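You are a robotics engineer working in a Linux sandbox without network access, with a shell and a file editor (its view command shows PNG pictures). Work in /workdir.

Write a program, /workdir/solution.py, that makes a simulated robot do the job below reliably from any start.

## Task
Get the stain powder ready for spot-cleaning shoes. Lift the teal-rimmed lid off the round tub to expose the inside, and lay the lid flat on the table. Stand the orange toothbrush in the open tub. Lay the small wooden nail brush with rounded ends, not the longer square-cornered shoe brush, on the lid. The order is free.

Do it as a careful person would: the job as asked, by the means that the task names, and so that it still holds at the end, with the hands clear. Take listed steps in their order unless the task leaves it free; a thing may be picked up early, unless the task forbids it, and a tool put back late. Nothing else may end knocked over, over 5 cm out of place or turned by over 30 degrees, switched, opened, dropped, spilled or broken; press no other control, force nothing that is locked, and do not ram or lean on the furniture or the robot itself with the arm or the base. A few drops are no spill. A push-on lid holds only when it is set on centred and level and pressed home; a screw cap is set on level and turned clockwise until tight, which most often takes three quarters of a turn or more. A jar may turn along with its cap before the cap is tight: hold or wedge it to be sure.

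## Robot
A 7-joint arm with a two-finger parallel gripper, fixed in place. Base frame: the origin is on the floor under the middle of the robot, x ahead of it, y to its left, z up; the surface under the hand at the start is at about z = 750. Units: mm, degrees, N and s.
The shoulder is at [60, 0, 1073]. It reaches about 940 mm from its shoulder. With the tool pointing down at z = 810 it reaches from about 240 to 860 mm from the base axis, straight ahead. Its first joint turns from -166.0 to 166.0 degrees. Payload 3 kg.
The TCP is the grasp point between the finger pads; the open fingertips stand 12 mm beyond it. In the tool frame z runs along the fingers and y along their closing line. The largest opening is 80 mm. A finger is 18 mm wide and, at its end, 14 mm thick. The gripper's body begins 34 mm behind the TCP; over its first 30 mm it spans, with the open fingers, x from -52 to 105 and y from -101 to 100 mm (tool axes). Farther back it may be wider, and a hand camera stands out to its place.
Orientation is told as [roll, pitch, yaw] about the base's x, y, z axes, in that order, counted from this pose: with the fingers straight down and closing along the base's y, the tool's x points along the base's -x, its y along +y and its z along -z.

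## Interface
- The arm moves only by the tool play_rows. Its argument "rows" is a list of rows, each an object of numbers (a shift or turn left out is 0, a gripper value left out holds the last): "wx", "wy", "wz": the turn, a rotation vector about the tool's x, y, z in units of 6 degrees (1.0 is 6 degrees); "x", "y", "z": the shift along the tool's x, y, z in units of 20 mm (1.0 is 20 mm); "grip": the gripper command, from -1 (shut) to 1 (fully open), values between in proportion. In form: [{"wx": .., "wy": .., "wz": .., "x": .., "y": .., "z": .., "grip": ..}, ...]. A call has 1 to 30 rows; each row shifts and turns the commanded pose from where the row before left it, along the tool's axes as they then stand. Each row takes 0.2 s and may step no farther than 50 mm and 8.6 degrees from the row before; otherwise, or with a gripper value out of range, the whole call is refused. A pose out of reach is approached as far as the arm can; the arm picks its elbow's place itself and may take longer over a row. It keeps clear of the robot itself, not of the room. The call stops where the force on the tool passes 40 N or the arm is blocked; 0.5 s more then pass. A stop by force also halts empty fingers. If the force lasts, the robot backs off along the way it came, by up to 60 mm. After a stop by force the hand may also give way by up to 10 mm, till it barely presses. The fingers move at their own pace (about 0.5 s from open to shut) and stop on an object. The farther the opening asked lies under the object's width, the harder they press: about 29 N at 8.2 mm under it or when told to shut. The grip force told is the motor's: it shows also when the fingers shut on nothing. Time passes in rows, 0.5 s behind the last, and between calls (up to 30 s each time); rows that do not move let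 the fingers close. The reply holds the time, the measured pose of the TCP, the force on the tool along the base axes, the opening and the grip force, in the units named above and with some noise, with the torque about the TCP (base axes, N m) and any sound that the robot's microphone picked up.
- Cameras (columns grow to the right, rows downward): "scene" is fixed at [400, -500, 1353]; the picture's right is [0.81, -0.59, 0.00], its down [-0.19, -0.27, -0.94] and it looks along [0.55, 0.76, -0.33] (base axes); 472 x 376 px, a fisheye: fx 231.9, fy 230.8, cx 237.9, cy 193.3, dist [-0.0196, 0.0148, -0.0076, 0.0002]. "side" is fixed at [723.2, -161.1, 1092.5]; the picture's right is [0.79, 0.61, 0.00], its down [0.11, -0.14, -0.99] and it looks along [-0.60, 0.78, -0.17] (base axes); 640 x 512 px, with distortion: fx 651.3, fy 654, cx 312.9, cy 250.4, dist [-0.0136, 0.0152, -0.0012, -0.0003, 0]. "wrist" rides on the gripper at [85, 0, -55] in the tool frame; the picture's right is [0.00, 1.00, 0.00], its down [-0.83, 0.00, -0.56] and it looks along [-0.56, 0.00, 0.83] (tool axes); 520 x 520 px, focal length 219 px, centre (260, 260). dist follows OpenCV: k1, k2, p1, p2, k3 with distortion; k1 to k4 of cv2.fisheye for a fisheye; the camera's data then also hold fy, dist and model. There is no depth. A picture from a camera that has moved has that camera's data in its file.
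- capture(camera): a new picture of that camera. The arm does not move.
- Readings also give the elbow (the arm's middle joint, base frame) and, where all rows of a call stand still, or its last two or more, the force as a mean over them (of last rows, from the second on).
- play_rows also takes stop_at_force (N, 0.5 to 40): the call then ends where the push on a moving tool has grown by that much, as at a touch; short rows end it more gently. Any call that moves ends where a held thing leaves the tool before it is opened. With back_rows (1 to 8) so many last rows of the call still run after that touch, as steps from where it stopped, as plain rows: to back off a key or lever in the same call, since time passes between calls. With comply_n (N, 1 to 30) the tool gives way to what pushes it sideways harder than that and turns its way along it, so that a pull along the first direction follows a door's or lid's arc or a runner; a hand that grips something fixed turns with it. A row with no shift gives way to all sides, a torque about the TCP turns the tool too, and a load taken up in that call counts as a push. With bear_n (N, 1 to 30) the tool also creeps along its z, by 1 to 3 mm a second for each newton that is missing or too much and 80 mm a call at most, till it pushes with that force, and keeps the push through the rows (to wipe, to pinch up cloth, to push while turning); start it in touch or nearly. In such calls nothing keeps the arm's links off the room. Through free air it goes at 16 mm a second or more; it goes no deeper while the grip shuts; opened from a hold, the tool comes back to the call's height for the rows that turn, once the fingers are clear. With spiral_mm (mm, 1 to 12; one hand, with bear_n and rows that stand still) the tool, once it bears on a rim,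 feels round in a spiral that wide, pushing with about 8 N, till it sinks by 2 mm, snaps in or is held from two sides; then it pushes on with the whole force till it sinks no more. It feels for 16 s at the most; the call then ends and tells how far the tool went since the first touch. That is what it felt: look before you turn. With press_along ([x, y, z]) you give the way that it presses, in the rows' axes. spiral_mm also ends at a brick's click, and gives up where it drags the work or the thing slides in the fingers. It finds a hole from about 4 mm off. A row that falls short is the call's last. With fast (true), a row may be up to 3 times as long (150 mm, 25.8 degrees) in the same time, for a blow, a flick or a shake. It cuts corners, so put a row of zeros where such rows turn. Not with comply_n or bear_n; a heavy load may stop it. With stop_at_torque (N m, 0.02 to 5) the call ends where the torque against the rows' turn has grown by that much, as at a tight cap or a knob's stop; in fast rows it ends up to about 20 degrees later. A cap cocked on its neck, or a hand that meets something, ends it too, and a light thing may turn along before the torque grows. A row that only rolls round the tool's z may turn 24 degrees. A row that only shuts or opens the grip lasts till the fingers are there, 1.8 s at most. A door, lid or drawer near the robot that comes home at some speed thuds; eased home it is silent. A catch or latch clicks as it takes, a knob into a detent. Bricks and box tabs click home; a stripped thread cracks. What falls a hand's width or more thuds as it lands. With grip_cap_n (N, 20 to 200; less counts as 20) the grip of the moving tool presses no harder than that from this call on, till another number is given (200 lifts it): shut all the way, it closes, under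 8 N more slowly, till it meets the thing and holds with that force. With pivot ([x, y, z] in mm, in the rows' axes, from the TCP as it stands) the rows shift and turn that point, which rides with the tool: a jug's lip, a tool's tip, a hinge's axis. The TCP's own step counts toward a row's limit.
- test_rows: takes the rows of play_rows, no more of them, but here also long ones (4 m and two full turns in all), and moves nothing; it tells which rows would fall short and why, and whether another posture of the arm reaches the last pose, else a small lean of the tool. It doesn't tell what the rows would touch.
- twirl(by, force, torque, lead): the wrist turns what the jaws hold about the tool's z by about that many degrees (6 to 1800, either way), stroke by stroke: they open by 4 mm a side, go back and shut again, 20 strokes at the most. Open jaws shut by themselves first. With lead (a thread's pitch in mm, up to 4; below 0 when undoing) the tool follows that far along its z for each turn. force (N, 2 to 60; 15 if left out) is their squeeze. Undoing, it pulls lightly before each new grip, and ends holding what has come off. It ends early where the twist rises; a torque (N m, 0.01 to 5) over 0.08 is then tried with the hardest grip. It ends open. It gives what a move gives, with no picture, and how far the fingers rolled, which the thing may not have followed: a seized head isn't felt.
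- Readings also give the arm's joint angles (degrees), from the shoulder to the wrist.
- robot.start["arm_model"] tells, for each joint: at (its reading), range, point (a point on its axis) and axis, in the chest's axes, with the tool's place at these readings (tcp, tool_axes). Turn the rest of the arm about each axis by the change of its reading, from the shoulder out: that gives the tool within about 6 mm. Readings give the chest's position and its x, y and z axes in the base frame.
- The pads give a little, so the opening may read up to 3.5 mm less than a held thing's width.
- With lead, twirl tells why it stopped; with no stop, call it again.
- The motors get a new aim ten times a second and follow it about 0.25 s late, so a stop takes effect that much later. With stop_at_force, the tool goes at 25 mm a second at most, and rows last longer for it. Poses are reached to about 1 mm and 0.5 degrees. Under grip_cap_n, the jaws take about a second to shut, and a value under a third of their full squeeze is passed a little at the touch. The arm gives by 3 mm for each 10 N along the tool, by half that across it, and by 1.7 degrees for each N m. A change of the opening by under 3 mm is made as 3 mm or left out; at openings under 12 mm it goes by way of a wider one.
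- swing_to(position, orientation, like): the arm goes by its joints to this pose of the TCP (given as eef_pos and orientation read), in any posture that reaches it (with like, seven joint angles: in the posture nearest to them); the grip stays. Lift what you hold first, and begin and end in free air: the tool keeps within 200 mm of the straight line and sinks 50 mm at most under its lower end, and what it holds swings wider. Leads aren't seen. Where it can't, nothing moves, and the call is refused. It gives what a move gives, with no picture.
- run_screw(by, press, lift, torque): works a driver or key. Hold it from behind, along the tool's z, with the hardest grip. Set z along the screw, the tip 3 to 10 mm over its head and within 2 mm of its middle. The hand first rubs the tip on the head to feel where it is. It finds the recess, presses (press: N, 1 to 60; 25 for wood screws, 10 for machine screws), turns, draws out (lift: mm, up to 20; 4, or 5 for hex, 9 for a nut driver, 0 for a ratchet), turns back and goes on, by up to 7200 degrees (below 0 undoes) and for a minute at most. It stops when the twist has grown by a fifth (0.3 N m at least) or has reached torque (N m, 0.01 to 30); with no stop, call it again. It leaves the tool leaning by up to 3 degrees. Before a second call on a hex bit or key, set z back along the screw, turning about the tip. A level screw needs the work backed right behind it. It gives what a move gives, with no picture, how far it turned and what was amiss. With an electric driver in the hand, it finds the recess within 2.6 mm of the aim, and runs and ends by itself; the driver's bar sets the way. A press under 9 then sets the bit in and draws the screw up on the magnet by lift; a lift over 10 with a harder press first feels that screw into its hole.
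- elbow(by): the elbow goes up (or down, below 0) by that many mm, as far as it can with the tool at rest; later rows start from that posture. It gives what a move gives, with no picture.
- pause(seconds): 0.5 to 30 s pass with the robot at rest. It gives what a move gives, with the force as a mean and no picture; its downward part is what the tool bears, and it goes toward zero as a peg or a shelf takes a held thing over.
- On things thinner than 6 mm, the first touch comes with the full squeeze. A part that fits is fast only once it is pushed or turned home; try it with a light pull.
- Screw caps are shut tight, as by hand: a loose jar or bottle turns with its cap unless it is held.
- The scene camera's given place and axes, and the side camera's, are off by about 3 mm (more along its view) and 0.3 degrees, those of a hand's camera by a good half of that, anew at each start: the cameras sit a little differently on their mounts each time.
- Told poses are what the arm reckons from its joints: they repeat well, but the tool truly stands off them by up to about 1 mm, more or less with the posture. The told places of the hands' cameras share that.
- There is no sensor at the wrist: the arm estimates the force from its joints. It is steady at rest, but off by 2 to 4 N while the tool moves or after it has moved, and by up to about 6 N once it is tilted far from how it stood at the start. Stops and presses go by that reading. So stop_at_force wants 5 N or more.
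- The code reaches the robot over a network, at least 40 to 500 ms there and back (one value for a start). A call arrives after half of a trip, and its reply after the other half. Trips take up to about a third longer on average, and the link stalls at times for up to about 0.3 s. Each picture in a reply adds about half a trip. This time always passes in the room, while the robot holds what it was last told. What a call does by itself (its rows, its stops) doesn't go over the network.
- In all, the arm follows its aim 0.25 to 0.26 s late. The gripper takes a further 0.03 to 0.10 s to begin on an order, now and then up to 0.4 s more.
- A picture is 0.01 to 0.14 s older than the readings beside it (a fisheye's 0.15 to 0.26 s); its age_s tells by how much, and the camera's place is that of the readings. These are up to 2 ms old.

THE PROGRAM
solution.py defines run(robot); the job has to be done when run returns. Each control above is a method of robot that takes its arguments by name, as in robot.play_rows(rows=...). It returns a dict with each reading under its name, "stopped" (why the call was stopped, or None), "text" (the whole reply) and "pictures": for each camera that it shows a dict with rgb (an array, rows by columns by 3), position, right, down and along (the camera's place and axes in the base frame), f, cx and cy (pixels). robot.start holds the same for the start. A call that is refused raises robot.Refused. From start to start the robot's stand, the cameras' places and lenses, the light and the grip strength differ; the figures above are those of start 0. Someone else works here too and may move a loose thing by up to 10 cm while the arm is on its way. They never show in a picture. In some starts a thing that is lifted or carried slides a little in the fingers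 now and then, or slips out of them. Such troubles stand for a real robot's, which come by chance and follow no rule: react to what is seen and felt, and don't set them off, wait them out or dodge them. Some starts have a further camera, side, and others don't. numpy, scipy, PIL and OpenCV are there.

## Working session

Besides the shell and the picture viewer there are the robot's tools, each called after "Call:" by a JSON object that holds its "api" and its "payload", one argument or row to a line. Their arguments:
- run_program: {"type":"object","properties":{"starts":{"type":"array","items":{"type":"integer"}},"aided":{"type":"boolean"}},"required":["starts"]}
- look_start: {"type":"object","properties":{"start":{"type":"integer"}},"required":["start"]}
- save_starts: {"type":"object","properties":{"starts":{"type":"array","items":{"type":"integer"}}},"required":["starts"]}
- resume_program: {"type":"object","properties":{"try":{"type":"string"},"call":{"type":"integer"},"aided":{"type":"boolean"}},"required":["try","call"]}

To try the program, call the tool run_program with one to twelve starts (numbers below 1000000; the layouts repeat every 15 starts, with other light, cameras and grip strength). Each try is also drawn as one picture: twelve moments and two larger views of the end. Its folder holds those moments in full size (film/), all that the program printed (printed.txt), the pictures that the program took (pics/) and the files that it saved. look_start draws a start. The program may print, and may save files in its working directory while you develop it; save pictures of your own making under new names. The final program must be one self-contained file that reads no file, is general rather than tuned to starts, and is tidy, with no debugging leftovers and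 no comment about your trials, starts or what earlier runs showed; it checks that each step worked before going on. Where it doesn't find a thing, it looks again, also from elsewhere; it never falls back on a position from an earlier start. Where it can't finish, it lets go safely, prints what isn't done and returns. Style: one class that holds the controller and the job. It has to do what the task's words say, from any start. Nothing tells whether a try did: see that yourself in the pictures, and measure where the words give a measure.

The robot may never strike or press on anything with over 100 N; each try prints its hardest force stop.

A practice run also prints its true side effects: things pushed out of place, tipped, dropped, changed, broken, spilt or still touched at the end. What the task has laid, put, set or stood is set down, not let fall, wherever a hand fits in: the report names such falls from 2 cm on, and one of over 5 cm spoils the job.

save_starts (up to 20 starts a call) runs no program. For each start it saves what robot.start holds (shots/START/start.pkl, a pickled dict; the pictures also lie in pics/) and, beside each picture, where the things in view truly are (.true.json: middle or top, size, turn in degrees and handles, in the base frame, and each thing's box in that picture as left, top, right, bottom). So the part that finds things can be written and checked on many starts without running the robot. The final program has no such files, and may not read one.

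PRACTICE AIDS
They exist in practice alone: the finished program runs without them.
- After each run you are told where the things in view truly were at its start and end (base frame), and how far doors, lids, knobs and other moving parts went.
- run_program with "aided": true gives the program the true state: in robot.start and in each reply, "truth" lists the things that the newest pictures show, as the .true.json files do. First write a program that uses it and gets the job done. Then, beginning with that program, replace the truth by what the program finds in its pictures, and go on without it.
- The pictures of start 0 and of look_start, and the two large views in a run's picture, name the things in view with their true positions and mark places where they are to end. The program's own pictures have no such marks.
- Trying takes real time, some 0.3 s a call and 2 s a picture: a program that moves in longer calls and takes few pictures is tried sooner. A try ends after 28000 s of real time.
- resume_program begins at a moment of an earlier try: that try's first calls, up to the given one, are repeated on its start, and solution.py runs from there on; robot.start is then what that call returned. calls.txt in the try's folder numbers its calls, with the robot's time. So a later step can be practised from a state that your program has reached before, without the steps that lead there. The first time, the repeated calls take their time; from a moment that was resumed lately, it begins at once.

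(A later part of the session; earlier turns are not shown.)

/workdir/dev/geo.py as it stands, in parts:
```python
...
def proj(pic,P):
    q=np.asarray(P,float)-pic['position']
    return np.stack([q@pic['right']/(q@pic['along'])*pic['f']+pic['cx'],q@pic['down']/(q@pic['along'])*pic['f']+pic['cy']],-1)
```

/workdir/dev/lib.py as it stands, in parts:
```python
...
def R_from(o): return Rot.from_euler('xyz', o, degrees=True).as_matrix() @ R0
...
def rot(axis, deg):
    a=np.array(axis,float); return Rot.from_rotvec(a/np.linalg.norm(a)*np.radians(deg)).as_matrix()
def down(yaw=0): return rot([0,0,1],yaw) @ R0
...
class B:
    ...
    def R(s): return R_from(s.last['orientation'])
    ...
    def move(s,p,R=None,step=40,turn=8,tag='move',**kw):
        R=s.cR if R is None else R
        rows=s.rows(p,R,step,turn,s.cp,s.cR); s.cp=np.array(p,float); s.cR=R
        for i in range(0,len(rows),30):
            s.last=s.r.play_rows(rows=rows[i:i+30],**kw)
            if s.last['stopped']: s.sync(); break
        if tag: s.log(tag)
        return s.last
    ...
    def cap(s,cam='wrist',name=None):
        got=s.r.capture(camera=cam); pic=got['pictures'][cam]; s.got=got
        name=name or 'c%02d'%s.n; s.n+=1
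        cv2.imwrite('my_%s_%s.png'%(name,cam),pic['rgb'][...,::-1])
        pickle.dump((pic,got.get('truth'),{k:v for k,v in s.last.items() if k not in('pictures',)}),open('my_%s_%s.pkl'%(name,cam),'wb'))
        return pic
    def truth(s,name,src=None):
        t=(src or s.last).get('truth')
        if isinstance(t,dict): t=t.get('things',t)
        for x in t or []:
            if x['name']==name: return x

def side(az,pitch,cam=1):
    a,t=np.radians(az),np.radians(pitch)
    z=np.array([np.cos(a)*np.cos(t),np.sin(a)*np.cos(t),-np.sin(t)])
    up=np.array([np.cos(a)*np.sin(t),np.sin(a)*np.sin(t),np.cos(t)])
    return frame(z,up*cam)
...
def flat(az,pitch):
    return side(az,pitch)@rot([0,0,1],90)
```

View /tmp/m.png

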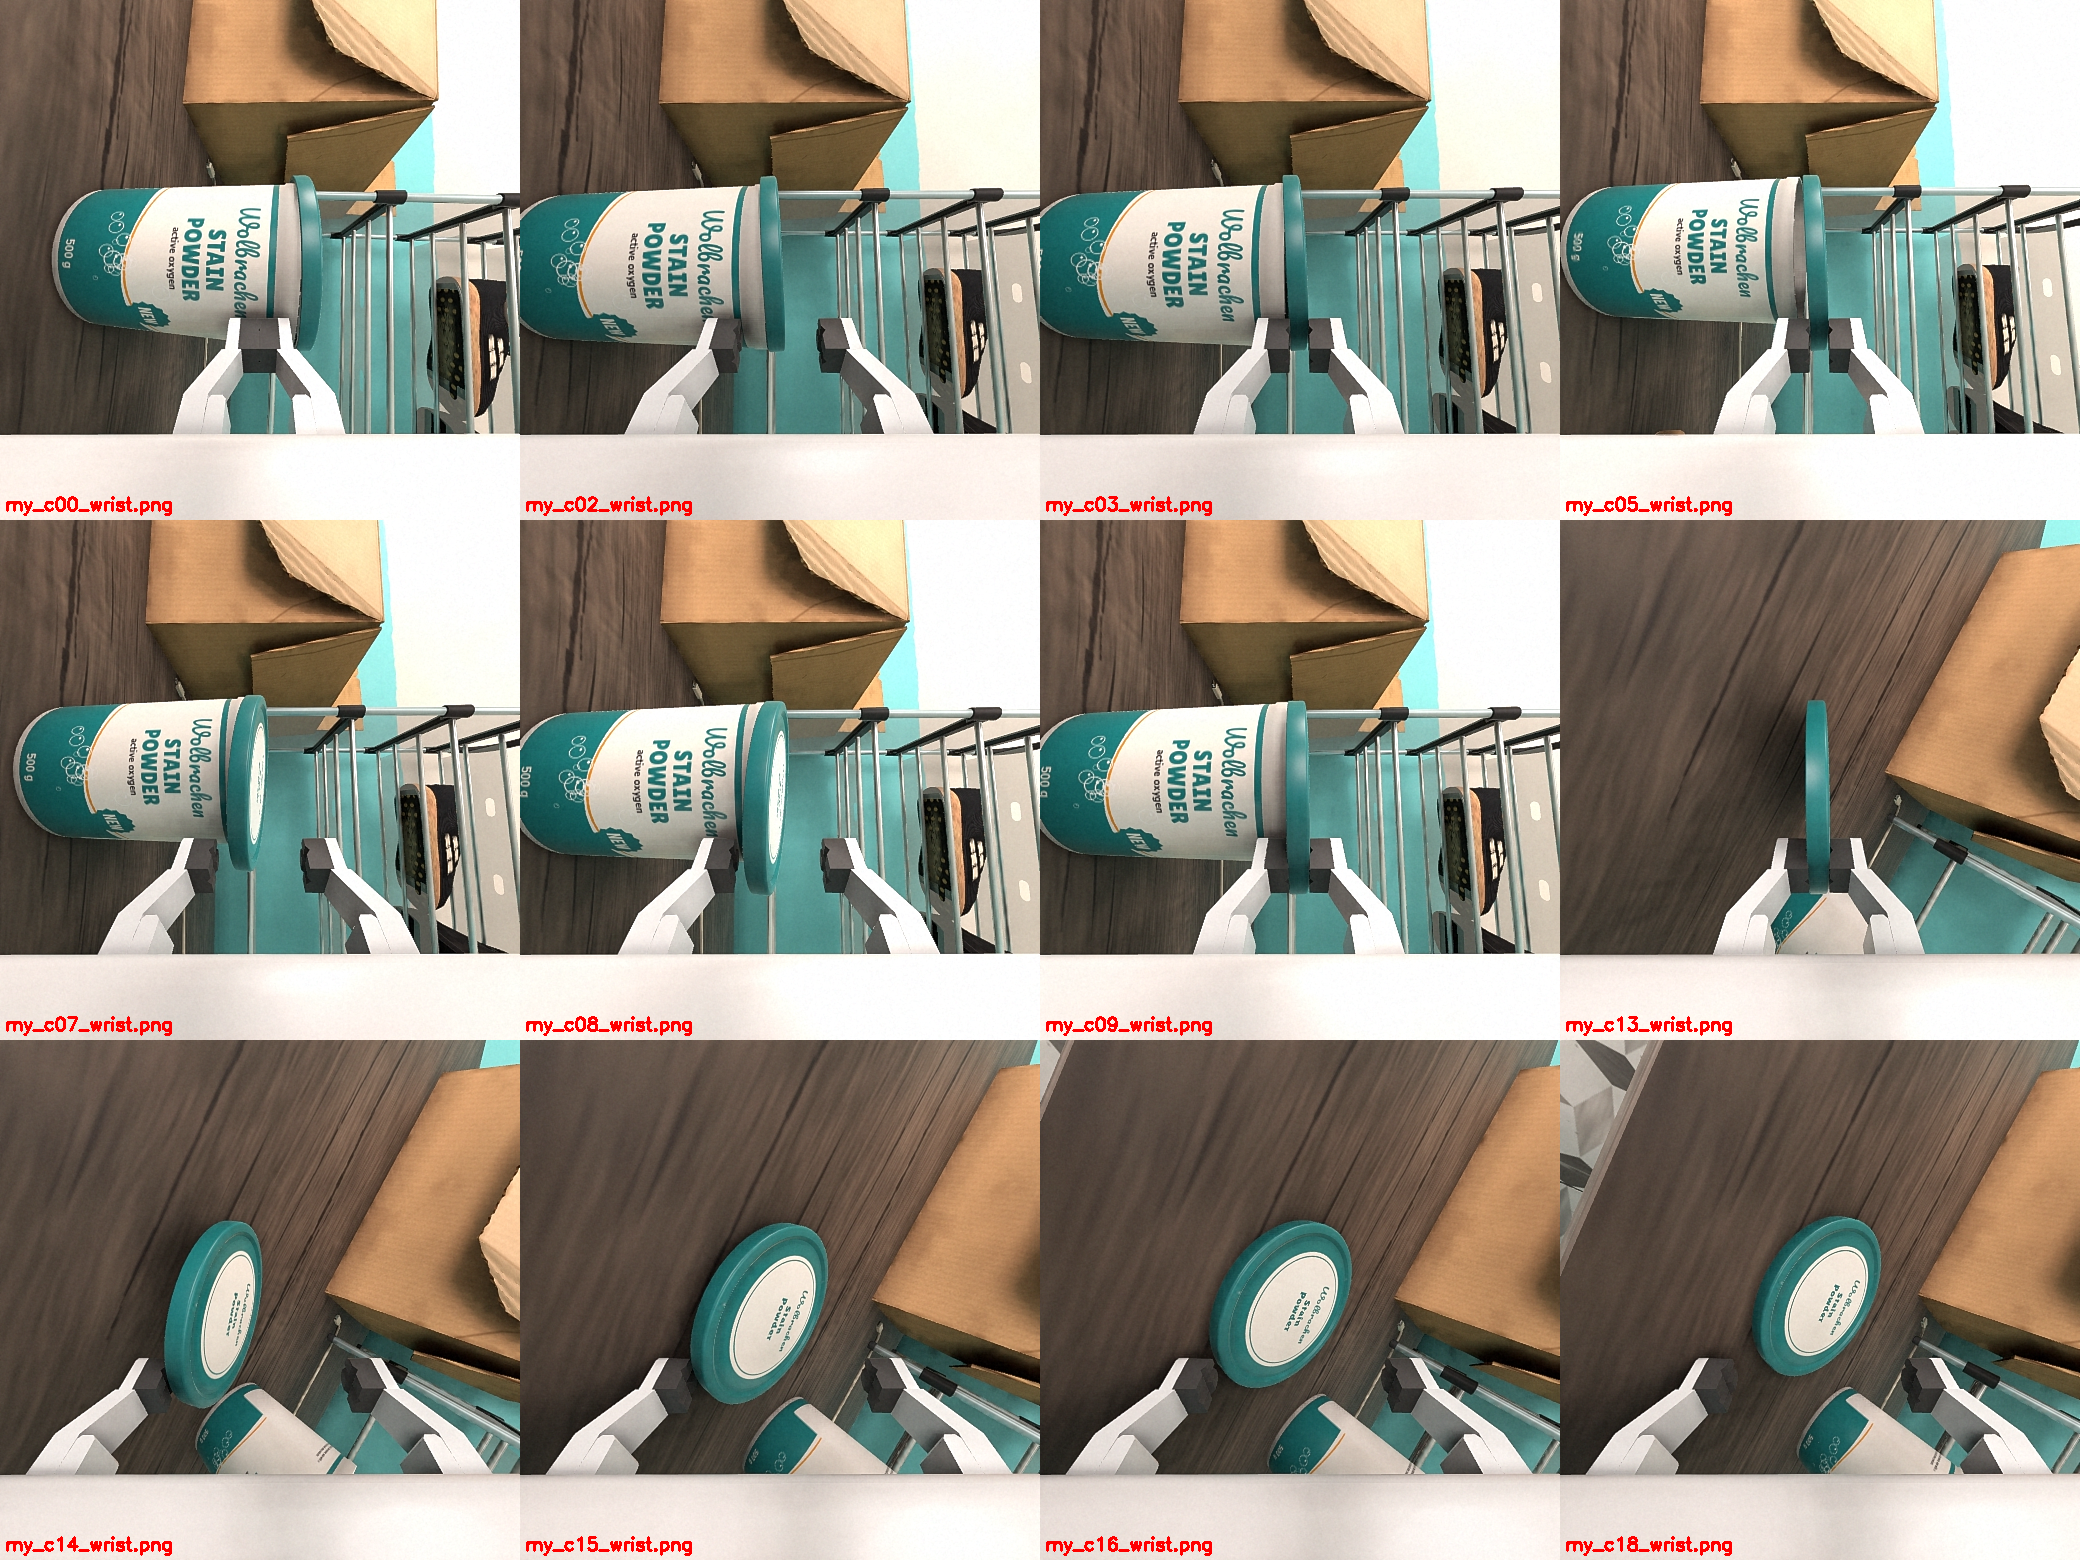

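```bash
cd /workdir; cat > dev/e11.py <<'E'
def run(robot):
    b=B(robot)
    c=robot.start['pictures']['side']; P=np.array(c['position'])+np.array(c['along'])*480
    a=np.degrees(np.arctan2(c['along'][1],c['along'][0]))
    print(P,a)
    P=P+[0,0,-70]
    b.move(P,down(a-180)); b.cap('side')
    b.move(P,down(a-90)); b.cap('side')
    b.move(P,down(a-135)); b.cap('side')
    b.move(P,down(a)); b.cap('side')
E
cat dev/lib.py dev/e11.py > solution.py
```

```text
(no output)
```

Call:
{"api": "run_program", "payload": {
  "starts": [0],
  "aided": true
}}

```text
start 0: the program ran to its end; ended at 12 s after 8 calls; force stops 0; side effects: none; picture: runs/018_start0/film.png
truly, at the start (base frame, mm): stain powder tub middle [180.0, 570.0, 813.0], turned 0.0 degrees; toothbrush middle [380.0, 450.0, 758.0], turned 0.0 degrees; nail brush middle [360.0, 580.0, 767.0], turned 0.0 degrees; lid middle [180.0, 570.0, 874.0], turned 0.0 degrees
truly, at the end (base frame, mm): stain powder tub middle [180.0, 570.0, 813.0], turned 0.0 degrees; toothbrush middle [380.0, 450.0, 758.0], turned 0.0 degrees; nail brush middle [360.0, 580.0, 767.0], turned 0.0 degrees; lid middle [180.0, 570.0, 874.0], turned 0.0 degrees
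[ 434.   213.  1009.9] 127.71327713767818
move t 2.4 p [434.1, 212.2, 940.1] o [0.1, 0.2, -52.4] F [-0.1, 0.8, 0.4] w 79.9 ff 0.0 q [43.7, -8.0, -14.4, 149.4, -2.9, 38.2, 84.1] stop  []
move t 5.7 p [433.6, 212.6, 939.7] o [-0.1, -0.2, 38.0] F [0.6, -0.9, -0.3] w 79.9 ff 0.0 q [52.9, -8.5, -23.8, 149.5, -5.6, 38.2, -4.2] stop  []
move t 7.8 p [433.7, 212.6, 939.9] o [-0.1, -0.2, -7.5] F [0.6, -1.6, -1.0] w 79.9 ff 0.1 q [47.7, -8.2, -18.4, 149.5, -4.4, 38.2, 40.5] stop  []
move t 12.0 p [434.1, 212.6, 939.6] o [0.0, 0.0, 127.9] F [-0.1, -0.8, -1.6] w 79.9 ff 0.0 q [60.1, -8.8, -31.1, 149.3, -7.4, 38.5, -92.8] stop  []
```

```bash
cd /workdir; python3 - <<'E'
import sys; sys.path.insert(0,'dev')
from lib import *; from geo import *
ims=[]
for i in range(4):
    pic,tr,l=pickle.load(open(f'runs/018_start0/my_c0{i}_side.pkl','rb'))
    pic={k:(np.array(v) if isinstance(v,list) else v) for k,v in pic.items()}
    im=cv2.resize(pic['rgb'][...,::-1].copy(),None,fx=1.5,fy=1.5); p=np.array(l['eef_pos']); R=R_from(l['orientation'])
    for z in (-34,-64):
        c=np.array([[-52,-101,z],[105,-101,z],[105,100,z],[-52,100,z]])@R.T+p
        cv2.polylines(im,[(proj(pic,c)*1.5).astype(np.int32)],True,(0,0,255),1)
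    cv2.circle(im,tuple((proj(pic,p)*1.5).astype(int).tolist()),3,(0,255,0),-1)
    ims.append(im)
cv2.imwrite('/tmp/m.png',np.vstack([np.hstack(ims[:2]),np.hstack(ims[2:])]))
E
```

```text
(no output)
```

View /tmp/m.png

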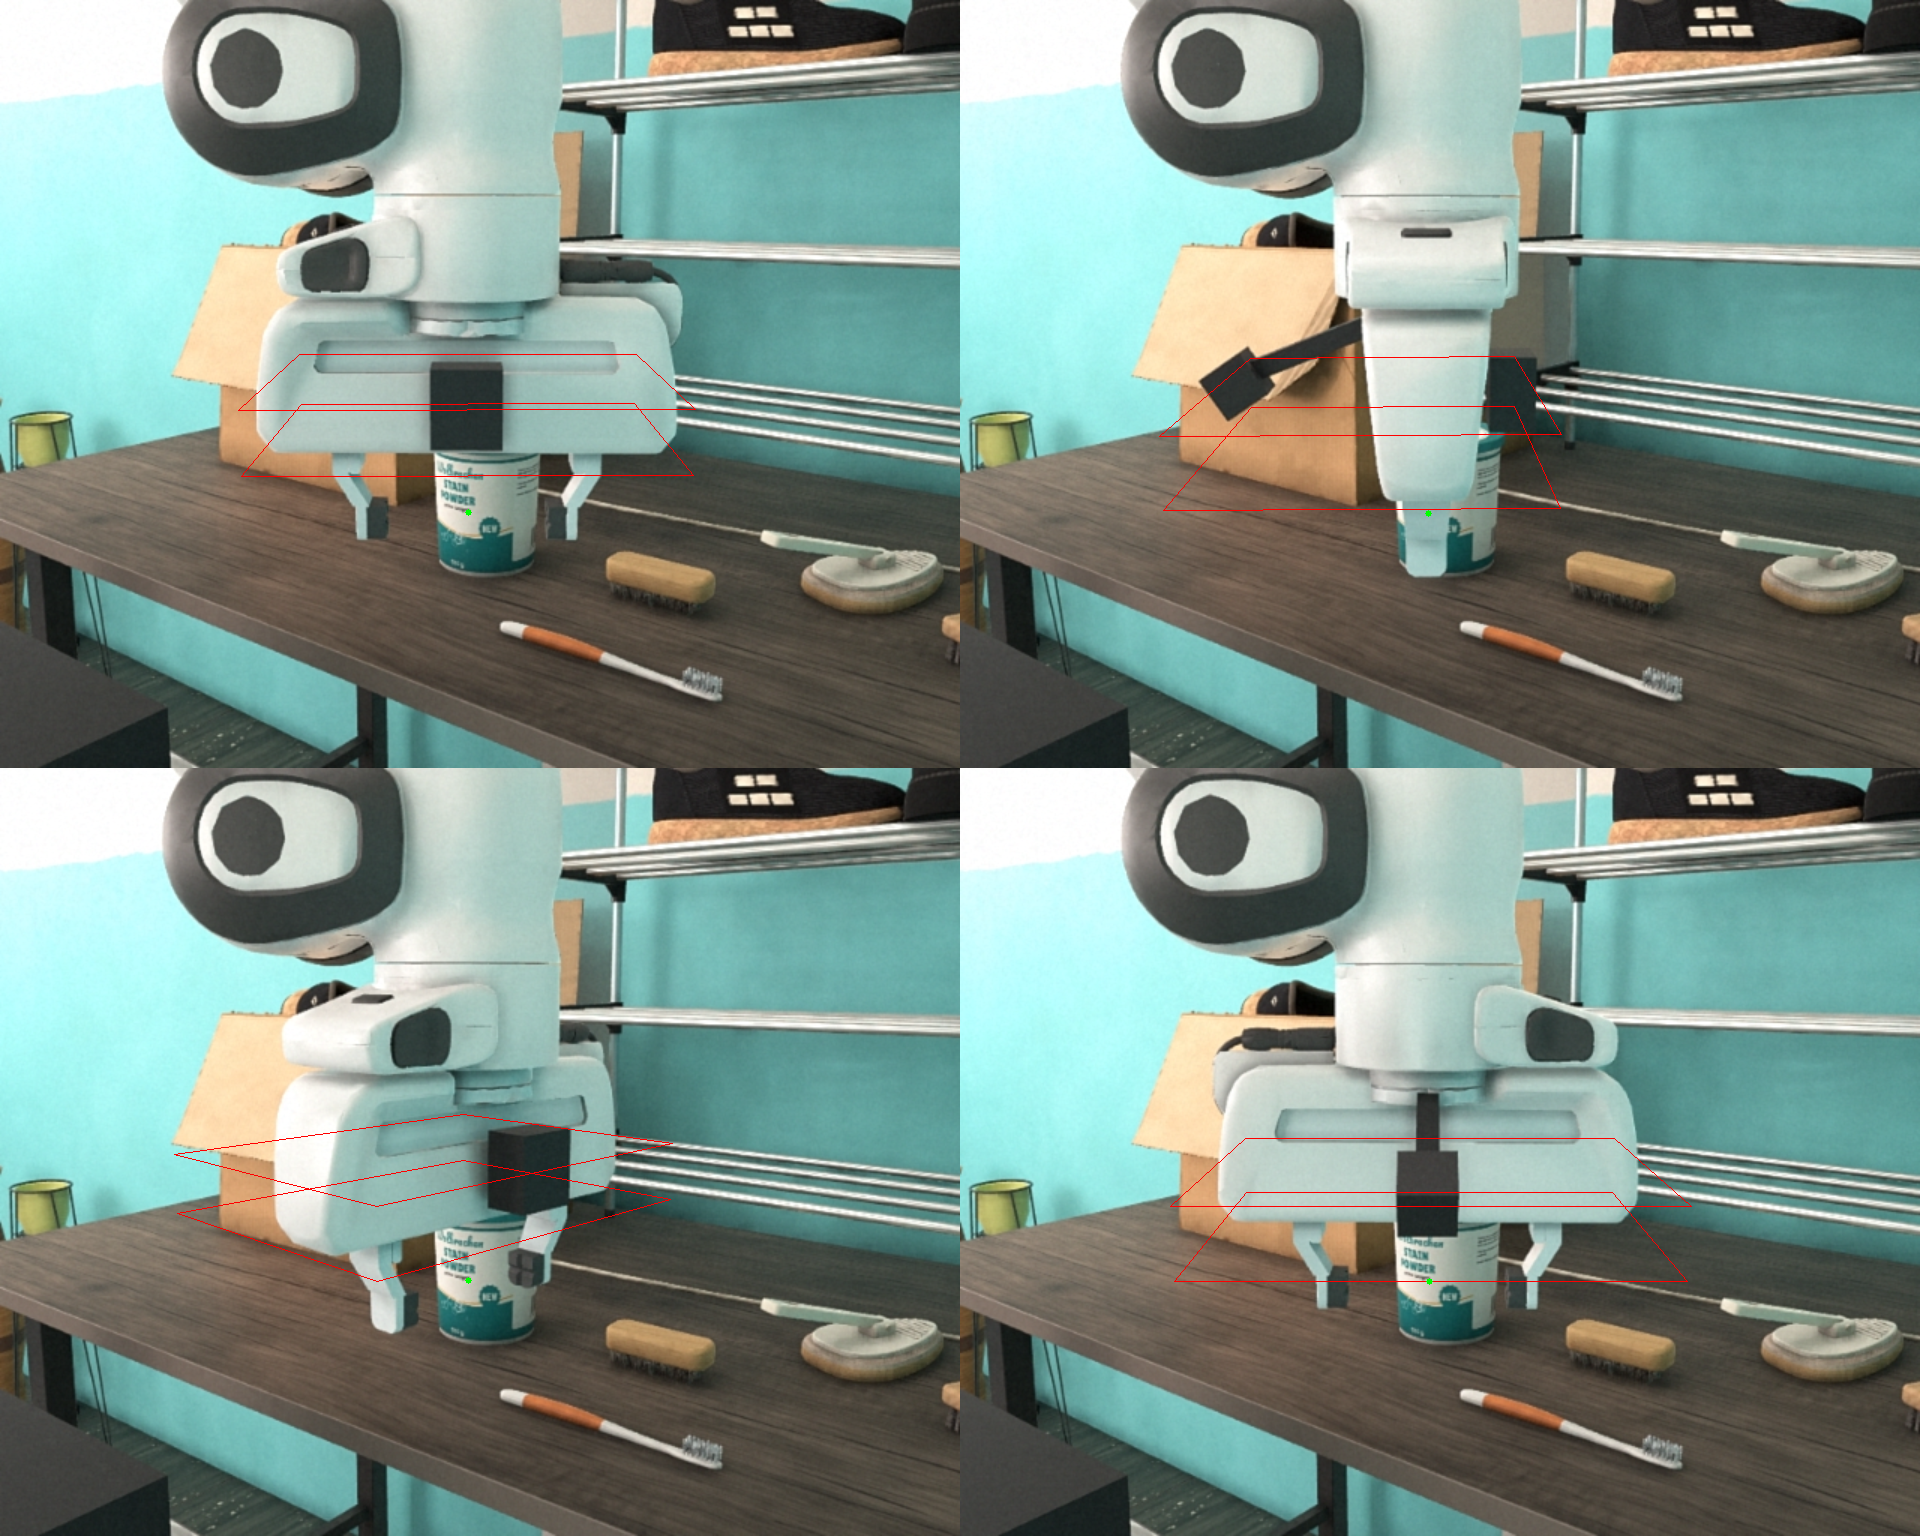

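```bash
cd /workdir; cat > dev/e12.py <<'E'
Z=np.array([0,0,1.])
def unit(a): return np.array([np.cos(np.radians(a)),np.sin(np.radians(a)),0])
def run(robot):
    b=B(robot); K={}
    def st(tag):
        l=b.last
        s=''
        for n,sh in (('stain powder tub','tub'),('lid','lid'),('nail brush','nail'),('toothbrush','tooth')):
            t=b.truth(n)
            if t: s+=' %s %s y%d t%d'%(sh,[int(x) for x in t['centre']],t['yaw'],t['tilt'])
        print('%-7s'%tag,l['time_s'],[int(x) for x in l['eef_pos']],'Fz',l['wrist_force'][2],'w',l['gripper_width'],s,(l['stopped'] or '')[:50],[x for x in l['text'].split('\n') if 'heard' in x] or '')
    def mv(p,R=None,tag='',**kw): b.move(p,R,tag=None,**kw); st(tag)
    def grip(w): b.last=robot.play_rows(rows=[dict(grip=w/40-1)]); st('w%d'%w)
    def cap(name):
        b.cap('wrist','%02d_%s'%(b.n,name))
        for t in b.got['truth'] if isinstance(b.got['truth'],list) else b.got['truth']['things']:
            if 'yaw' in t: K[t['name']]=(np.array(t['centre']),t['yaw'])
    def top(c,h,name,yaw=0):
        R=down(yaw)@rot([0,1,0],34); mv(np.r_[c[:2],h]-R@[85,0,-55],R,name); cap(name)
    top([260,470],1200,'survey')
    for k in range(4):
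        L=K['lid'][0]; top(L,1060,'lid')
        if np.linalg.norm(K['lid'][0]-L)>1.5: continue
        az=150; u=unit(az); T=[0,0,12]; C=[0,14,12]
        def go(d,z,pit,C,tag,step=3,**kw):
            R=side(az,pit); mv(np.r_[L[:2],z]-u*d-R@np.array(C,float),R,tag,step=step,**kw)
        mv(L-u*110+Z*150,down(az-90),'turn'); mv(L-u*110+Z*100,side(az,5),'side'); grip(0)
        go(70,866,5,C,'near',20); cap('near')
        if np.linalg.norm(K['lid'][0]-L)<1.5: break
        mv(b.cp+Z*150)
    go(50,866,5,C,'in',3); cap('in'); go(50,879,5,C,'raise',1.5); cap('raise')
    for w in (12,18,24,30):
        grip(w)
        if 'pop' in b.last['text']: break
    cap('pop'); grip(0)
    go(52,872,5,C,'lower',3); go(66,872,5,C,'back',5); go(66,882,0,T,'up',5); grip(36); cap('loose')
    go(50,882,0,T,'in'); grip(0); go(50,889,0,T,'lift'); cap('pinch'); go(68,889,0,T,'shift',4); go(68,881,0,T,'rest'); grip(40)
    go(54,881,0,T,'deeper'); grip(0); go(54,900,0,T,'lift',5); cap('deep')
    G=np.r_[L[:2]+[-120,-120],750]; F=np.array([0,-5,107.])
    R=side(az,0); mv(G+u*56+Z*145-R@F,R,'carry',step=25); cap('carry')
    R=side(az,46); mv(G+u*56+Z*12-R@F,R,'lean',step=20,turn=6); cap('lean')
    mv(G+u*56-Z*2-R@F,R,'touch',step=3,stop_at_force=5); grip(80)
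    p=b.cp.copy(); p[2]=799; mv(p-u*8,None,'down',step=4); mv(b.cp-u*25,None,'out',step=3); cap('laid')
    mv(b.cp+Z*200,down(az-90),'up')
    top([220,490],1150,'survey2')
    # nail brush
    grip(60)
    for k in range(6):
        N,y=K['nail brush']; y=(y+90)%180-90
        if k==0: mv(np.r_[N[:2],950],down(y),'over')
        mv(np.r_[N[:2],840],down(y),'above'); cap('nabove')
        if np.linalg.norm(K['nail brush'][0]-N)>1.5: continue
        mv(np.r_[N[:2],775],down(y),'down',step=12); cap('ndown')
        if np.linalg.norm(K['nail brush'][0]-N)>1.5: mv(b.cp+Z*65); continue
        break
    grip(0); mv(b.cp+Z*30,None,'lift',step=10); cap('nheld')
    mv(b.cp+Z*130,None,'up',step=25); D=K['lid'][0]
    mv(np.r_[D[:2],935],down(0),'carry',step=25)
    for k in range(4):
        D=K['lid'][0]; mv(np.r_[D[:2],830],down(0),'above',step=20); cap('nover')
        if np.linalg.norm(K['lid'][0]-D)<1.5: break
    mv(np.r_[D[:2],795],None,'near',step=12); mv(np.r_[D[:2],782],None,'touch',step=3,stop_at_force=6); grip(60); mv(b.cp+Z*60,None,'up',step=15); cap('nlaid')
    mv(b.cp+Z*140,None,'up')
    top([260,490],1150,'survey3')
    # toothbrush
    grip(40); t=15
    for k in range(6):
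        N,y=K['toothbrush']; R=down(y)@rot([0,1,0],-t); G=np.r_[N[:2],765.5]-unit(y)*64
        if k==0: mv(G+Z*190,R,'over')
        mv(G+Z*60,R,'above'); cap('tabove')
        if np.linalg.norm(K['toothbrush'][0]-N)>1.5: continue
        mv(G,R,'down',step=12); cap('tdown')
        if np.linalg.norm(K['toothbrush'][0]-N)>1.5: mv(b.cp+Z*60); continue
        break
    grip(0); foot=R.T@(np.r_[N[:2],757]+unit(y)*95-G)
    mv(b.cp+Z*30,None,'lift',step=10); cap('theld'); mv(b.cp+Z*190,None,'up',step=25)
    R=flat(150,t+15)
    for k in range(4):
        D=K['stain powder tub'][0]; mv(np.r_[D[:2],905]-R@foot,R,'over',step=25); cap('tover')
        if np.linalg.norm(K['stain powder tub'][0]-D)<1.5: break
    mv(np.r_[D[:2],775]-R@foot,R,'in',step=12); cap('tin')
    mv(np.r_[D[:2],751]-R@foot,R,'touch',step=3,stop_at_force=5); grip(40); grip(70); cap('topen')
    mv(b.cp-R[:,2]*70,None,'back',step=12); cap('tback'); mv(b.cp+Z*100,down(0),'up')
    top([180,500],1180,'final')
E
cat dev/lib.py dev/e12.py > solution.py
```

```text
(no output)
```

Call:
{"api": "run_program", "payload": {
  "starts": [1],
  "aided": true
}}

```text
start 1: the program ran to its end; ended at 132 s after 91 calls; force stops 2, the hardest at 40 N; side effects: none; picture: runs/019_start1/film.png
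truly, at the start (base frame, mm): stain powder tub middle [180.0, 520.0, 813.0], turned 0.0 degrees; toothbrush middle [380.0, 400.0, 758.0], turned 0.0 degrees; nail brush middle [360.0, 530.0, 767.0], turned 0.0 degrees; lid middle [180.0, 520.0, 874.0], turned 0.0 degrees; front box flap middle [-185.0, 580.0, 954.0], turned to 0.1 degrees (shut -245.0, open 0.0); tan sandal middle [-73.0, 759.0, 971.0], turned 71.0 degrees; right box flap middle [4.0, 794.0, 955.0], turned to 0.1 degrees (shut -255.0, open 0.0); navy deck shoe middle [-113.0, 730.0, 870.0], turned 87.0 degrees
truly, at the end (base frame, mm): stain powder tub middle [172.0, 518.0, 813.0], turned -3.0 degrees; toothbrush middle [379.0, 401.0, 758.0], turned 0.0 degrees; nail brush middle [173.0, 519.0, 900.0], turned -2.0 degrees; lid middle [169.0, 518.0, 878.0], turned -4.0 degrees; right box flap middle [4.0, 794.0, 955.0], turned to 0.1 degrees (shut -255.0, open 0.0); scrubber handle middle [471.0, 611.0, 803.0], turned to 14.9 degrees (shut 0.0, open 80.0); shoe rack middle [381.0, 846.0, 1148.0], turned 0.0 degrees; black trainer middle [303.0, 874.0, 1282.0], turned 0.0 degrees; tan sandal middle [-73.0, 759.0, 971.0], turned 71.0 degrees; front box flap middle [-185.0, 580.0, 954.0], turned to 0.1 degrees (shut -245.0, open 0.0); charging lead plug middle [19.0, 695.0, 753.0], turned -105.0 degrees
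truly, parts that move: front box flap turns from -245 (shut) to 0 (open) degrees: 0.1 at the start, 0.1 to 0.1 on the way, 0.1 at the end; right box flap turns from -255 (shut) to 0 (open) degrees: 0.1 at the start, 0.1 to 0.1 on the way, 0.1 at the end; scrubber handle turns from 0 (shut) to 80 (open) degrees: 14.9 at the start, 14.9 to 14.9 on the way, 14.9 at the end
3 tooth [380, 400, 758] y0 t0  
w40     100.6 [298, 490, 1056] Fz 0.6 w 39.5  tub [172, 518, 813] y-3 t0 lid [169, 518, 878] y-3 t3 nail [169, 519, 900] y-1 t3 tooth [380, 400, 758] y0 t0  
over    102.8 [315, 400, 955] Fz 1.8 w 39.5  tub [172, 518, 813] y-3 t0 lid [169, 518, 878] y-3 t3 nail [169, 519, 900] y-1 t3 tooth [380, 400, 758] y0 t0  
above   104.5 [315, 400, 824] Fz 4.5 w 39.5  tub [172, 518, 813] y-3 t0 lid [169, 518, 878] y-3 t3 nail [169, 519, 900] y-1 t3 tooth [380, 400, 758] y0 t0  
down    106.9 [316, 400, 765] Fz 2.7 w 39.5  tub [172, 518, 813] y-3 t0 lid [169, 518, 878] y-3 t3 nail [169, 519, 900] y-1 t3 tooth [380, 400, 758] y0 t0  
w0      108.7 [315, 399, 765] Fz 1.2 w 13.7  tub [172, 518, 813] y-3 t0 lid [169, 518, 878] y-3 t3 nail [169, 519, 900] y-1 t3 tooth [380, 400, 759] y0 t2  
lift    110.2 [316, 399, 794] Fz -0.3 w 0.0  tub [172, 518, 813] y-3 t0 lid [169, 518, 878] y-3 t3 nail [169, 519, 900] y-1 t3 tooth [379, 401, 758] y0 t11 stopped in row 3: the held thing left the tool; th 
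up      113.2 [315, 399, 984] Fz 0.7 w 0.0  tub [172, 518, 813] y-3 t0 lid [169, 518, 878] y-3 t3 nail [169, 519, 900] y-1 t3 tooth [379, 401, 758] y0 t11  
over    116.3 [142, 534, 1061] Fz 0.4 w 0.0  tub [172, 518, 813] y-3 t0 lid [169, 518, 878] y-3 t3 nail [169, 519, 900] y-1 t3 tooth [379, 401, 758] y0 t11  
in      119.9 [144, 535, 938] Fz 22.5 w 0.0  tub [172, 518, 813] y-3 t0 lid [169, 518, 879] y-3 t1 nail [171, 519, 901] y-1 t1 tooth [379, 401, 758] y0 t11  
touch   121.7 [144, 535, 937] Fz 5.4 w 0.0  tub [172, 518, 813] y-3 t0 lid [169, 518, 878] y-4 t3 nail [173, 519, 900] y-1 t3 tooth [379, 401, 758] y0 t11 stopped in row 2: the force on the tool changed by 
w40     123.0 [144, 535, 938] Fz 1.4 w 40.1  tub [172, 518, 813] y-3 t0 lid [169, 518, 878] y-4 t3 nail [173, 519, 900] y-1 t3 tooth [379, 401, 758] y0 t11  
w70     124.2 [145, 535, 938] Fz 2.3 w 69.9  tub [172, 518, 813] y-3 t0 lid [169, 518, 878] y-4 t2 nail [173, 519, 900] y-1 t2 tooth [379, 401, 758] y0 t11  
back    126.8 [196, 505, 971] Fz -1.3 w 69.9  tub [172, 518, 813] y-3 t0 lid [169, 518, 878] y-4 t3 nail [173, 519, 900] y-2 t3 tooth [379, 401, 758] y0 t11  
up      129.8 [199, 505, 1071] Fz -0.3 w 69.9  tub [172, 518, 813] y-3 t0 lid [169, 518, 878] y-4 t3 nail [173, 519, 900] y-2 t3 tooth [379, 401, 758] y0 t11  
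final   131.7 [221, 499, 1085] Fz 0.9 w 69.9  tub [172, 518, 813] y-3 t0 lid [169, 518, 878] y-4 t3 nail [173, 519, 900] y-2 t3 tooth [379, 401, 758] y0 t11
```

```bash
cd /workdir; cut -c1-210 runs/019_start1/printed.txt
```

```text
survey  2.1 [300, 469, 1107] Fz 1.7 w 80.0  tub [180, 520, 813] y0 t0 lid [180, 520, 874] y0 t0 nail [360, 530, 767] y0 t0 tooth [380, 400, 758] y0 t0  
lid     4.5 [220, 520, 966] Fz 1.1 w 80.0  tub [180, 520, 813] y0 t0 lid [180, 520, 874] y0 t0 nail [360, 530, 767] y0 t0 tooth [380, 400, 758] y0 t0  
turn    7.8 [275, 464, 1023] Fz -0.1 w 80.0  tub [180, 520, 813] y0 t0 lid [180, 520, 874] y0 t0 nail [360, 530, 767] y0 t0 tooth [380, 400, 758] y0 t0  
side    10.9 [275, 465, 974] Fz 0.7 w 80.0  tub [180, 520, 813] y0 t0 lid [180, 520, 874] y0 t0 nail [360, 530, 767] y0 t0 tooth [380, 400, 758] y0 t0  
w0      12.3 [275, 465, 974] Fz 0.4 w 0.0  tub [180, 520, 813] y0 t0 lid [180, 520, 874] y0 t0 nail [360, 530, 767] y0 t0 tooth [380, 400, 758] y0 t0  
near    14.6 [252, 478, 852] Fz 0.2 w 0.0  tub [180, 520, 813] y0 t0 lid [180, 520, 874] y0 t0 nail [360, 530, 767] y0 t0 tooth [380, 400, 758] y0 t0  
in      17.4 [235, 487, 852] Fz -1.6 w 0.0  tub [179, 520, 813] y0 t0 lid [179, 520, 874] y0 t0 nail [360, 530, 767] y0 t0 tooth [380, 400, 758] y0 t0  
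raise   20.6 [234, 488, 864] Fz -5.9 w 0.0  tub [182, 519, 816] y0 t4 lid [178, 521, 877] y0 t4 nail [360, 530, 767] y0 t0 tooth [380, 400, 758] y0 t0  
w12     22.4 [234, 488, 864] Fz -5.3 w 11.4  tub [186, 517, 818] y0 t9 lid [178, 521, 879] y0 t9 nail [360, 530, 767] y0 t0 tooth [380, 400, 758] y0 t0  
w18     23.7 [235, 488, 865] Fz -1.0 w 18.2  tub [186, 517, 818] y1 t8 lid [178, 521, 882] y1 t11 nail [360, 530, 767] y0 t0 tooth [380, 400, 758] y0 t0  ['heard: pop']
w0      25.4 [235, 487, 865] Fz 0.2 w 0.0  tub [176, 522, 813] y3 t0 lid [176, 522, 876] y4 t2 nail [360, 530, 767] y0 t0 tooth [380, 400, 758] y0 t0  
lower   26.9 [237, 487, 858] Fz 0.6 w 0.0  tub [176, 522, 813] y3 t0 lid [176, 522, 875] y4 t0 nail [360, 530, 767] y0 t0 tooth [380, 400, 758] y0 t0  
back    28.4 [249, 479, 858] Fz 0.2 w 0.0  tub [176, 522, 813] y3 t0 lid [176, 522, 875] y4 t0 nail [360, 530, 767] y0 t0 tooth [380, 400, 758] y0 t0  
up      30.3 [247, 480, 881] Fz -0.5 w 0.0  tub [176, 522, 813] y3 t0 lid [176, 522, 875] y4 t0 nail [360, 530, 767] y0 t0 tooth [380, 400, 758] y0 t0  
w36     31.5 [248, 480, 881] Fz -0.3 w 35.9  tub [176, 522, 813] y3 t0 lid [176, 522, 875] y4 t0 nail [360, 530, 767] y0 t0 tooth [380, 400, 758] y0 t0  
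in      34.2 [233, 488, 881] Fz 1.5 w 35.9  tub [176, 522, 813] y3 t0 lid [176, 522, 875] y4 t0 nail [360, 530, 767] y0 t0 tooth [380, 400, 758] y0 t0  
w0      35.7 [234, 488, 881] Fz 1.5 w 0.0  tub [176, 522, 813] y3 t0 lid [174, 523, 878] y4 t3 nail [360, 530, 767] y0 t0 tooth [380, 400, 758] y0 t0  
lift    37.2 [233, 488, 888] Fz -0.6 w 0.0  tub [176, 522, 813] y3 t0 lid [174, 523, 878] y4 t3 nail [360, 530, 767] y0 t0 tooth [380, 400, 758] y0 t0  
shift   39.6 [249, 479, 888] Fz 0.7 w 0.0  tub [176, 522, 813] y3 t0 lid [174, 523, 878] y4 t3 nail [360, 530, 767] y0 t0 tooth [380, 400, 758] y0 t0  
rest    41.1 [249, 480, 879] Fz 1.6 w 0.0  tub [176, 522, 813] y3 t0 lid [174, 523, 878] y4 t3 nail [360, 530, 767] y0 t0 tooth [380, 400, 758] y0 t0  
w40     42.4 [249, 480, 879] Fz 1.7 w 40.1  tub [176, 522, 813] y3 t0 lid [174, 523, 878] y4 t3 nail [360, 530, 767] y0 t0 tooth [380, 400, 758] y0 t0  
deeper  44.2 [237, 486, 879] Fz -1.5 w 40.1  tub [176, 522, 813] y3 t0 lid [174, 523, 878] y4 t3 nail [360, 530, 767] y0 t0 tooth [380, 400, 758] y0 t0  
w0      45.5 [237, 486, 879] Fz -1.6 w 0.0  tub [176, 522, 813] y3 t0 lid [174, 523, 878] y4 t3 nail [360, 530, 767] y0 t0 tooth [380, 400, 758] y0 t0  
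lift    47.2 [237, 487, 898] Fz -0.6 w 0.0  tub [176, 522, 813] y3 t0 lid [174, 523, 878] y4 t3 nail [360, 530, 767] y0 t0 tooth [380, 400, 758] y0 t0  
carry   50.0 [104, 374, 898] Fz 0.6 w 0.0  tub [171, 520, 813] y-3 t0 lid [168, 521, 878] y-3 t3 nail [360, 530, 767] y0 t0 tooth [380, 400, 758] y0 t0  
lean    53.0 [73, 392, 841] Fz 0.9 w 0.0  tub [171, 520, 813] y-3 t0 lid [168, 521, 878] y-3 t3 nail [360, 530, 767] y0 t0 tooth [380, 400, 758] y0 t0  
touch   55.5 [73, 393, 827] Fz 0.7 w 0.0  tub [171, 520, 813] y-3 t0 lid [168, 521, 878] y-3 t3 nail [360, 530, 767] y0 t0 tooth [380, 400, 758] y0 t0  
w80     56.9 [73, 393, 827] Fz 0.7 w 80.0  tub [171, 520, 813] y-3 t0 lid [168, 521, 878] y-3 t3 nail [360, 530, 767] y0 t0 tooth [380, 400, 758] y0 t0  
down    59.4 [80, 388, 797] Fz 1.7 w 80.0  tub [171, 520, 813] y-3 t0 lid [168, 521, 878] y-3 t3 nail [360, 530, 767] y0 t0 tooth [380, 400, 758] y0 t0  
out     62.1 [101, 376, 797] Fz 0.0 w 80.0  tub [171, 520, 813] y-3 t0 lid [168, 521, 878] y-3 t3 nail [360, 530, 767] y0 t0 tooth [380, 400, 758] y0 t0  
up      64.9 [102, 376, 997] Fz 0.3 w 80.0  tub [171, 520, 813] y-3 t0 lid [168, 521, 878] y-3 t3 nail [360, 530, 767] y0 t0 tooth [380, 400, 758] y0 t0  
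survey2 67.6 [259, 490, 1055] Fz 2.8 w 80.0  tub [171, 520, 813] y-3 t0 lid [168, 521, 878] y-3 t3 nail [360, 530, 767] y0 t0 tooth [380, 400, 758] y0 t0  
w60     69.3 [259, 490, 1055] Fz 3.1 w 60.0  tub [171, 520, 813] y-3 t0 lid [168, 521, 878] y-3 t3 nail [360, 530, 767] y0 t0 tooth [380, 400, 758] y0 t0  
over    71.2 [360, 530, 949] Fz 0.3 w 60.0  tub [171, 520, 813] y-3 t0 lid [168, 521, 878] y-3 t3 nail [360, 530, 767] y0 t0 tooth [380, 400, 758] y0 t0  
above   72.7 [360, 530, 838] Fz 1.7 w 60.0  tub [171, 520, 813] y-3 t0 lid [168, 521, 878] y-3 t3 nail [363, 509, 767] y1 t0 tooth [380, 400, 758] y0 t0  
above   74.7 [366, 480, 838] Fz 1.5 w 60.0  tub [171, 520, 813] y-3 t0 lid [168, 521, 878] y-3 t3 nail [367, 480, 767] y5 t0 tooth [380, 400, 758] y0 t0  
down    77.3 [367, 480, 774] Fz 1.5 w 60.0  tub [171, 520, 813] y-3 t0 lid [168, 521, 878] y-3 t3 nail [367, 480, 767] y5 t0 tooth [380, 400, 758] y0 t0  
w0      79.6 [366, 480, 773] Fz 1.3 w 35.5  tub [171, 520, 813] y-3 t0 lid [168, 521, 878] y-3 t3 nail [367, 481, 767] y5 t0 tooth [380, 400, 758] y0 t0  
lift    81.0 [366, 480, 803] Fz -1.2 w 35.5  tub [171, 520, 813] y-3 t0 lid [168, 521, 878] y-3 t3 nail [367, 481, 797] y5 t0 tooth [380, 400, 758] y0 t0  
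up      83.6 [366, 480, 933] Fz -1.1 w 35.5  tub [171, 520, 813] y-3 t0 lid [168, 521, 878] y-3 t3 nail [367, 481, 927] y5 t0 tooth [380, 400, 758] y0 t0  
carry   86.3 [168, 521, 934] Fz -1.0 w 35.5  tub [171, 520, 813] y-3 t0 lid [168, 521, 878] y-3 t3 nail [169, 522, 928] y0 t0 tooth [380, 400, 758] y0 t0  
above   88.0 [168, 525, 902] Fz 4.6 w 35.5  tub [171, 520, 813] y-3 t0 lid [168, 521, 878] y-3 t4 nail [169, 526, 900] y0 t4 tooth [380, 400, 758] y0 t0 stopped in row 5: the force on the tool passed its 
near    90.0 [168, 526, 896] Fz 4.7 w 35.5  tub [171, 520, 813] y-3 t0 lid [169, 521, 878] y-3 t4 nail [169, 527, 900] y0 t4 tooth [380, 400, 758] y0 t0 stopped in row 4: the force on the tool passed its 
touch   91.3 [168, 526, 896] Fz 5.2 w 35.5  tub [171, 520, 813] y-3 t0 lid [169, 521, 878] y-3 t4 nail [169, 527, 899] y0 t4 tooth [380, 400, 758] y0 t0 stopped in row 3: the force on the tool changed by 
w60     93.0 [168, 527, 896] Fz 1.5 w 59.5  tub [172, 518, 813] y-3 t0 lid [169, 518, 878] y-3 t3 nail [169, 519, 900] y-1 t3 tooth [380, 400, 758] y0 t0  
up      94.7 [168, 527, 955] Fz -1.0 w 59.5  tub [172, 518, 813] y-3 t0 lid [169, 518, 878] y-3 t3 nail [169, 519, 900] y-1 t3 tooth [380, 400, 758] y0 t0  
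up      96.8 [167, 526, 1096] Fz 1.1 w 59.5  tub [172, 518, 813] y-3 t0 lid [169, 518, 878] y-3 t3 nail [169, 519, 900] y-1 t3 tooth [380, 400, 758] y0 t0  
survey3 98.8 [298, 490, 1056] Fz 0.2 w 59.5  tub [172, 518, 813] y-3 t0 lid [169, 518, 878] y-3 t3 nail [169, 519, 900] y-1 t3 tooth [380, 400, 758] y0 t0  
w40     100.6 [298, 490, 1056] Fz 0.6 w 39.5  tub [172, 518, 813] y-3 t0 lid [169, 518, 878] y-3 t3 nail [169, 519, 900] y-1 t3 tooth [380, 400, 758] y0 t0  
over    102.8 [315, 400, 955] Fz 1.8 w 39.5  tub [172, 518, 813] y-3 t0 lid [169, 518, 878] y-3 t3 nail [169, 519, 900] y-1 t3 tooth [380, 400, 758] y0 t0  
above   104.5 [315, 400, 824] Fz 4.5 w 39.5  tub [172, 518, 813] y-3 t0 lid [169, 518, 878] y-3 t3 nail [169, 519, 900] y-1 t3 tooth [380, 400, 758] y0 t0  
down    106.9 [316, 400, 765] Fz 2.7 w 39.5  tub [172, 518, 813] y-3 t0 lid [169, 518, 878] y-3 t3 nail [169, 519, 900] y-1 t3 tooth [380, 400, 758] y0 t0  
w0      108.7 [315, 399, 765] Fz 1.2 w 13.7  tub [172, 518, 813] y-3 t0 lid [169, 518, 878] y-3 t3 nail [169, 519, 900] y-1 t3 tooth [380, 400, 759] y0 t2  
lift    110.2 [316, 399, 794] Fz -0.3 w 0.0  tub [172, 518, 813] y-3 t0 lid [169, 518, 878] y-3 t3 nail [169, 519, 900] y-1 t3 tooth [379, 401, 758] y0 t11 stopped in row 3: the held thing left the tool; th 
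up      113.2 [315, 399, 984] Fz 0.7 w 0.0  tub [172, 518, 813] y-3 t0 lid [169, 518, 878] y-3 t3 nail [169, 519, 900] y-1 t3 tooth [379, 401, 758] y0 t11  
over    116.3 [142, 534, 1061] Fz 0.4 w 0.0  tub [172, 518, 813] y-3 t0 lid [169, 518, 878] y-3 t3 nail [169, 519, 900] y-1 t3 tooth [379, 401, 758] y0 t11  
in      119.9 [144, 535, 938] Fz 22.5 w 0.0  tub [172, 518, 813] y-3 t0 lid [169, 518, 879] y-3 t1 nail [171, 519, 901] y-1 t1 tooth [379, 401, 758] y0 t11  
touch   121.7 [144, 535, 937] Fz 5.4 w 0.0  tub [172, 518, 813] y-3 t0 lid [169, 518, 878] y-4 t3 nail [173, 519, 900] y-1 t3 tooth [379, 401, 758] y0 t11 stopped in row 2: the force on the tool changed by 
w40     123.0 [144, 535, 938] Fz 1.4 w 40.1  tub [172, 518, 813] y-3 t0 lid [169, 518, 878] y-4 t3 nail [173, 519, 900] y-1 t3 tooth [379, 401, 758] y0 t11  
w70     124.2 [145, 535, 938] Fz 2.3 w 69.9  tub [172, 518, 813] y-3 t0 lid [169, 518, 878] y-4 t2 nail [173, 519, 900] y-1 t2 tooth [379, 401, 758] y0 t11  
back    126.8 [196, 505, 971] Fz -1.3 w 69.9  tub [172, 518, 813] y-3 t0 lid [169, 518, 878] y-4 t3 nail [173, 519, 900] y-2 t3 tooth [379, 401, 758] y0 t11  
up      129.8 [199, 505, 1071] Fz -0.3 w 69.9  tub [172, 518, 813] y-3 t0 lid [169, 518, 878] y-4 t3 nail [173, 519, 900] y-2 t3 tooth [379, 401, 758] y0 t11  
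final   131.7 [221, 499, 1085] Fz 0.9 w 69.9  tub [172, 518, 813] y-3 t0 lid [169, 518, 878] y-4 t3 nail [173, 519, 900] y-2 t3 tooth [379, 401, 758] y0 t11  
```

```bash
cd /workdir; head -16 runs/019_start1/calls.txt | cut -c1-150; cat > dev/e13.py <<'E'
Z=np.array([0,0,1.])
def unit(a): return np.array([np.cos(np.radians(a)),np.sin(np.radians(a)),0])
def run(robot):
    b=B(robot); K={}
    def st(tag):
        l=b.last
        s=''
        for n,sh in (('stain powder tub','tub'),('lid','lid')):
            t=b.truth(n)
            if t: s+=' %s r%.1f l%.1f z%d y%d t%d'%(sh,(np.array(t['centre'])-L)@u,(np.array(t['centre'])-L)@unit(az+90),t['centre'][2],t['yaw'],t['tilt'])
        print('%-7s'%tag,l['time_s'],'Fz',l['wrist_force'][2],'w',l['gripper_width'],s,(l['stopped'] or '')[:50],[x for x in l['text'].split('\n') if 'heard' in x] or '')
    def mv(p,R=None,tag='',**kw): b.move(p,R,tag=None,**kw); tag and st(tag)
    def grip(w,q=0): b.last=robot.play_rows(rows=[dict(grip=w/40-1)]); q or st('w%d'%w)
    def cap(name): b.cap('wrist','%02d_%s'%(b.n,name))
    def top(c,h,name,yaw=0):
        R=down(yaw)@rot([0,1,0],34); mv(np.r_[c[:2],h]-R@[85,0,-55],R); cap(name)
    top([260,470],1200,'survey')
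    L=np.array(b.truth('lid',b.got)['centre']); top(L,1060,'lid')
    az=150; u=unit(az); T=[0,0,12]; C=[0,14,12]
    def go(d,z,pit,C,tag,step=3,**kw):
        R=side(az,pit); mv(np.r_[L[:2],z]-u*d-R@np.array(C,float),R,tag,step=step,**kw)
    mv(L-u*110+Z*150,down(az-90)); mv(L-u*110+Z*100,side(az,5)); grip(0,1)
    go(70,866,5,C,'near',20); cap('near')
    go(48.5,866,5,C,'in',3); cap('in'); go(48.5,874,0,C,'raise',1.5); cap('raise')
    for w in (12,16,20,24,30):
        grip(w)
        if 'pop' in b.last['text']: break
    cap('pop'); grip(0)
    go(66,874,0,C,'back',4); go(66,882,0,T,'',5); grip(36); cap('loose')
E
cat dev/lib.py dev/e13.py > solution.py
```

```text
1 2.1 s play_rows
2 2.5 s capture
3 4.5 s play_rows
4 4.9 s capture
5 7.8 s play_rows
6 10.9 s play_rows
7 12.3 s play_rows
8 14.6 s play_rows
9 14.9 s capture
10 17.4 s play_rows
11 17.7 s capture
12 20.6 s play_rows
13 20.9 s capture
14 22.4 s play_rows
15 23.7 s play_rows
16 24.0 s capture
```

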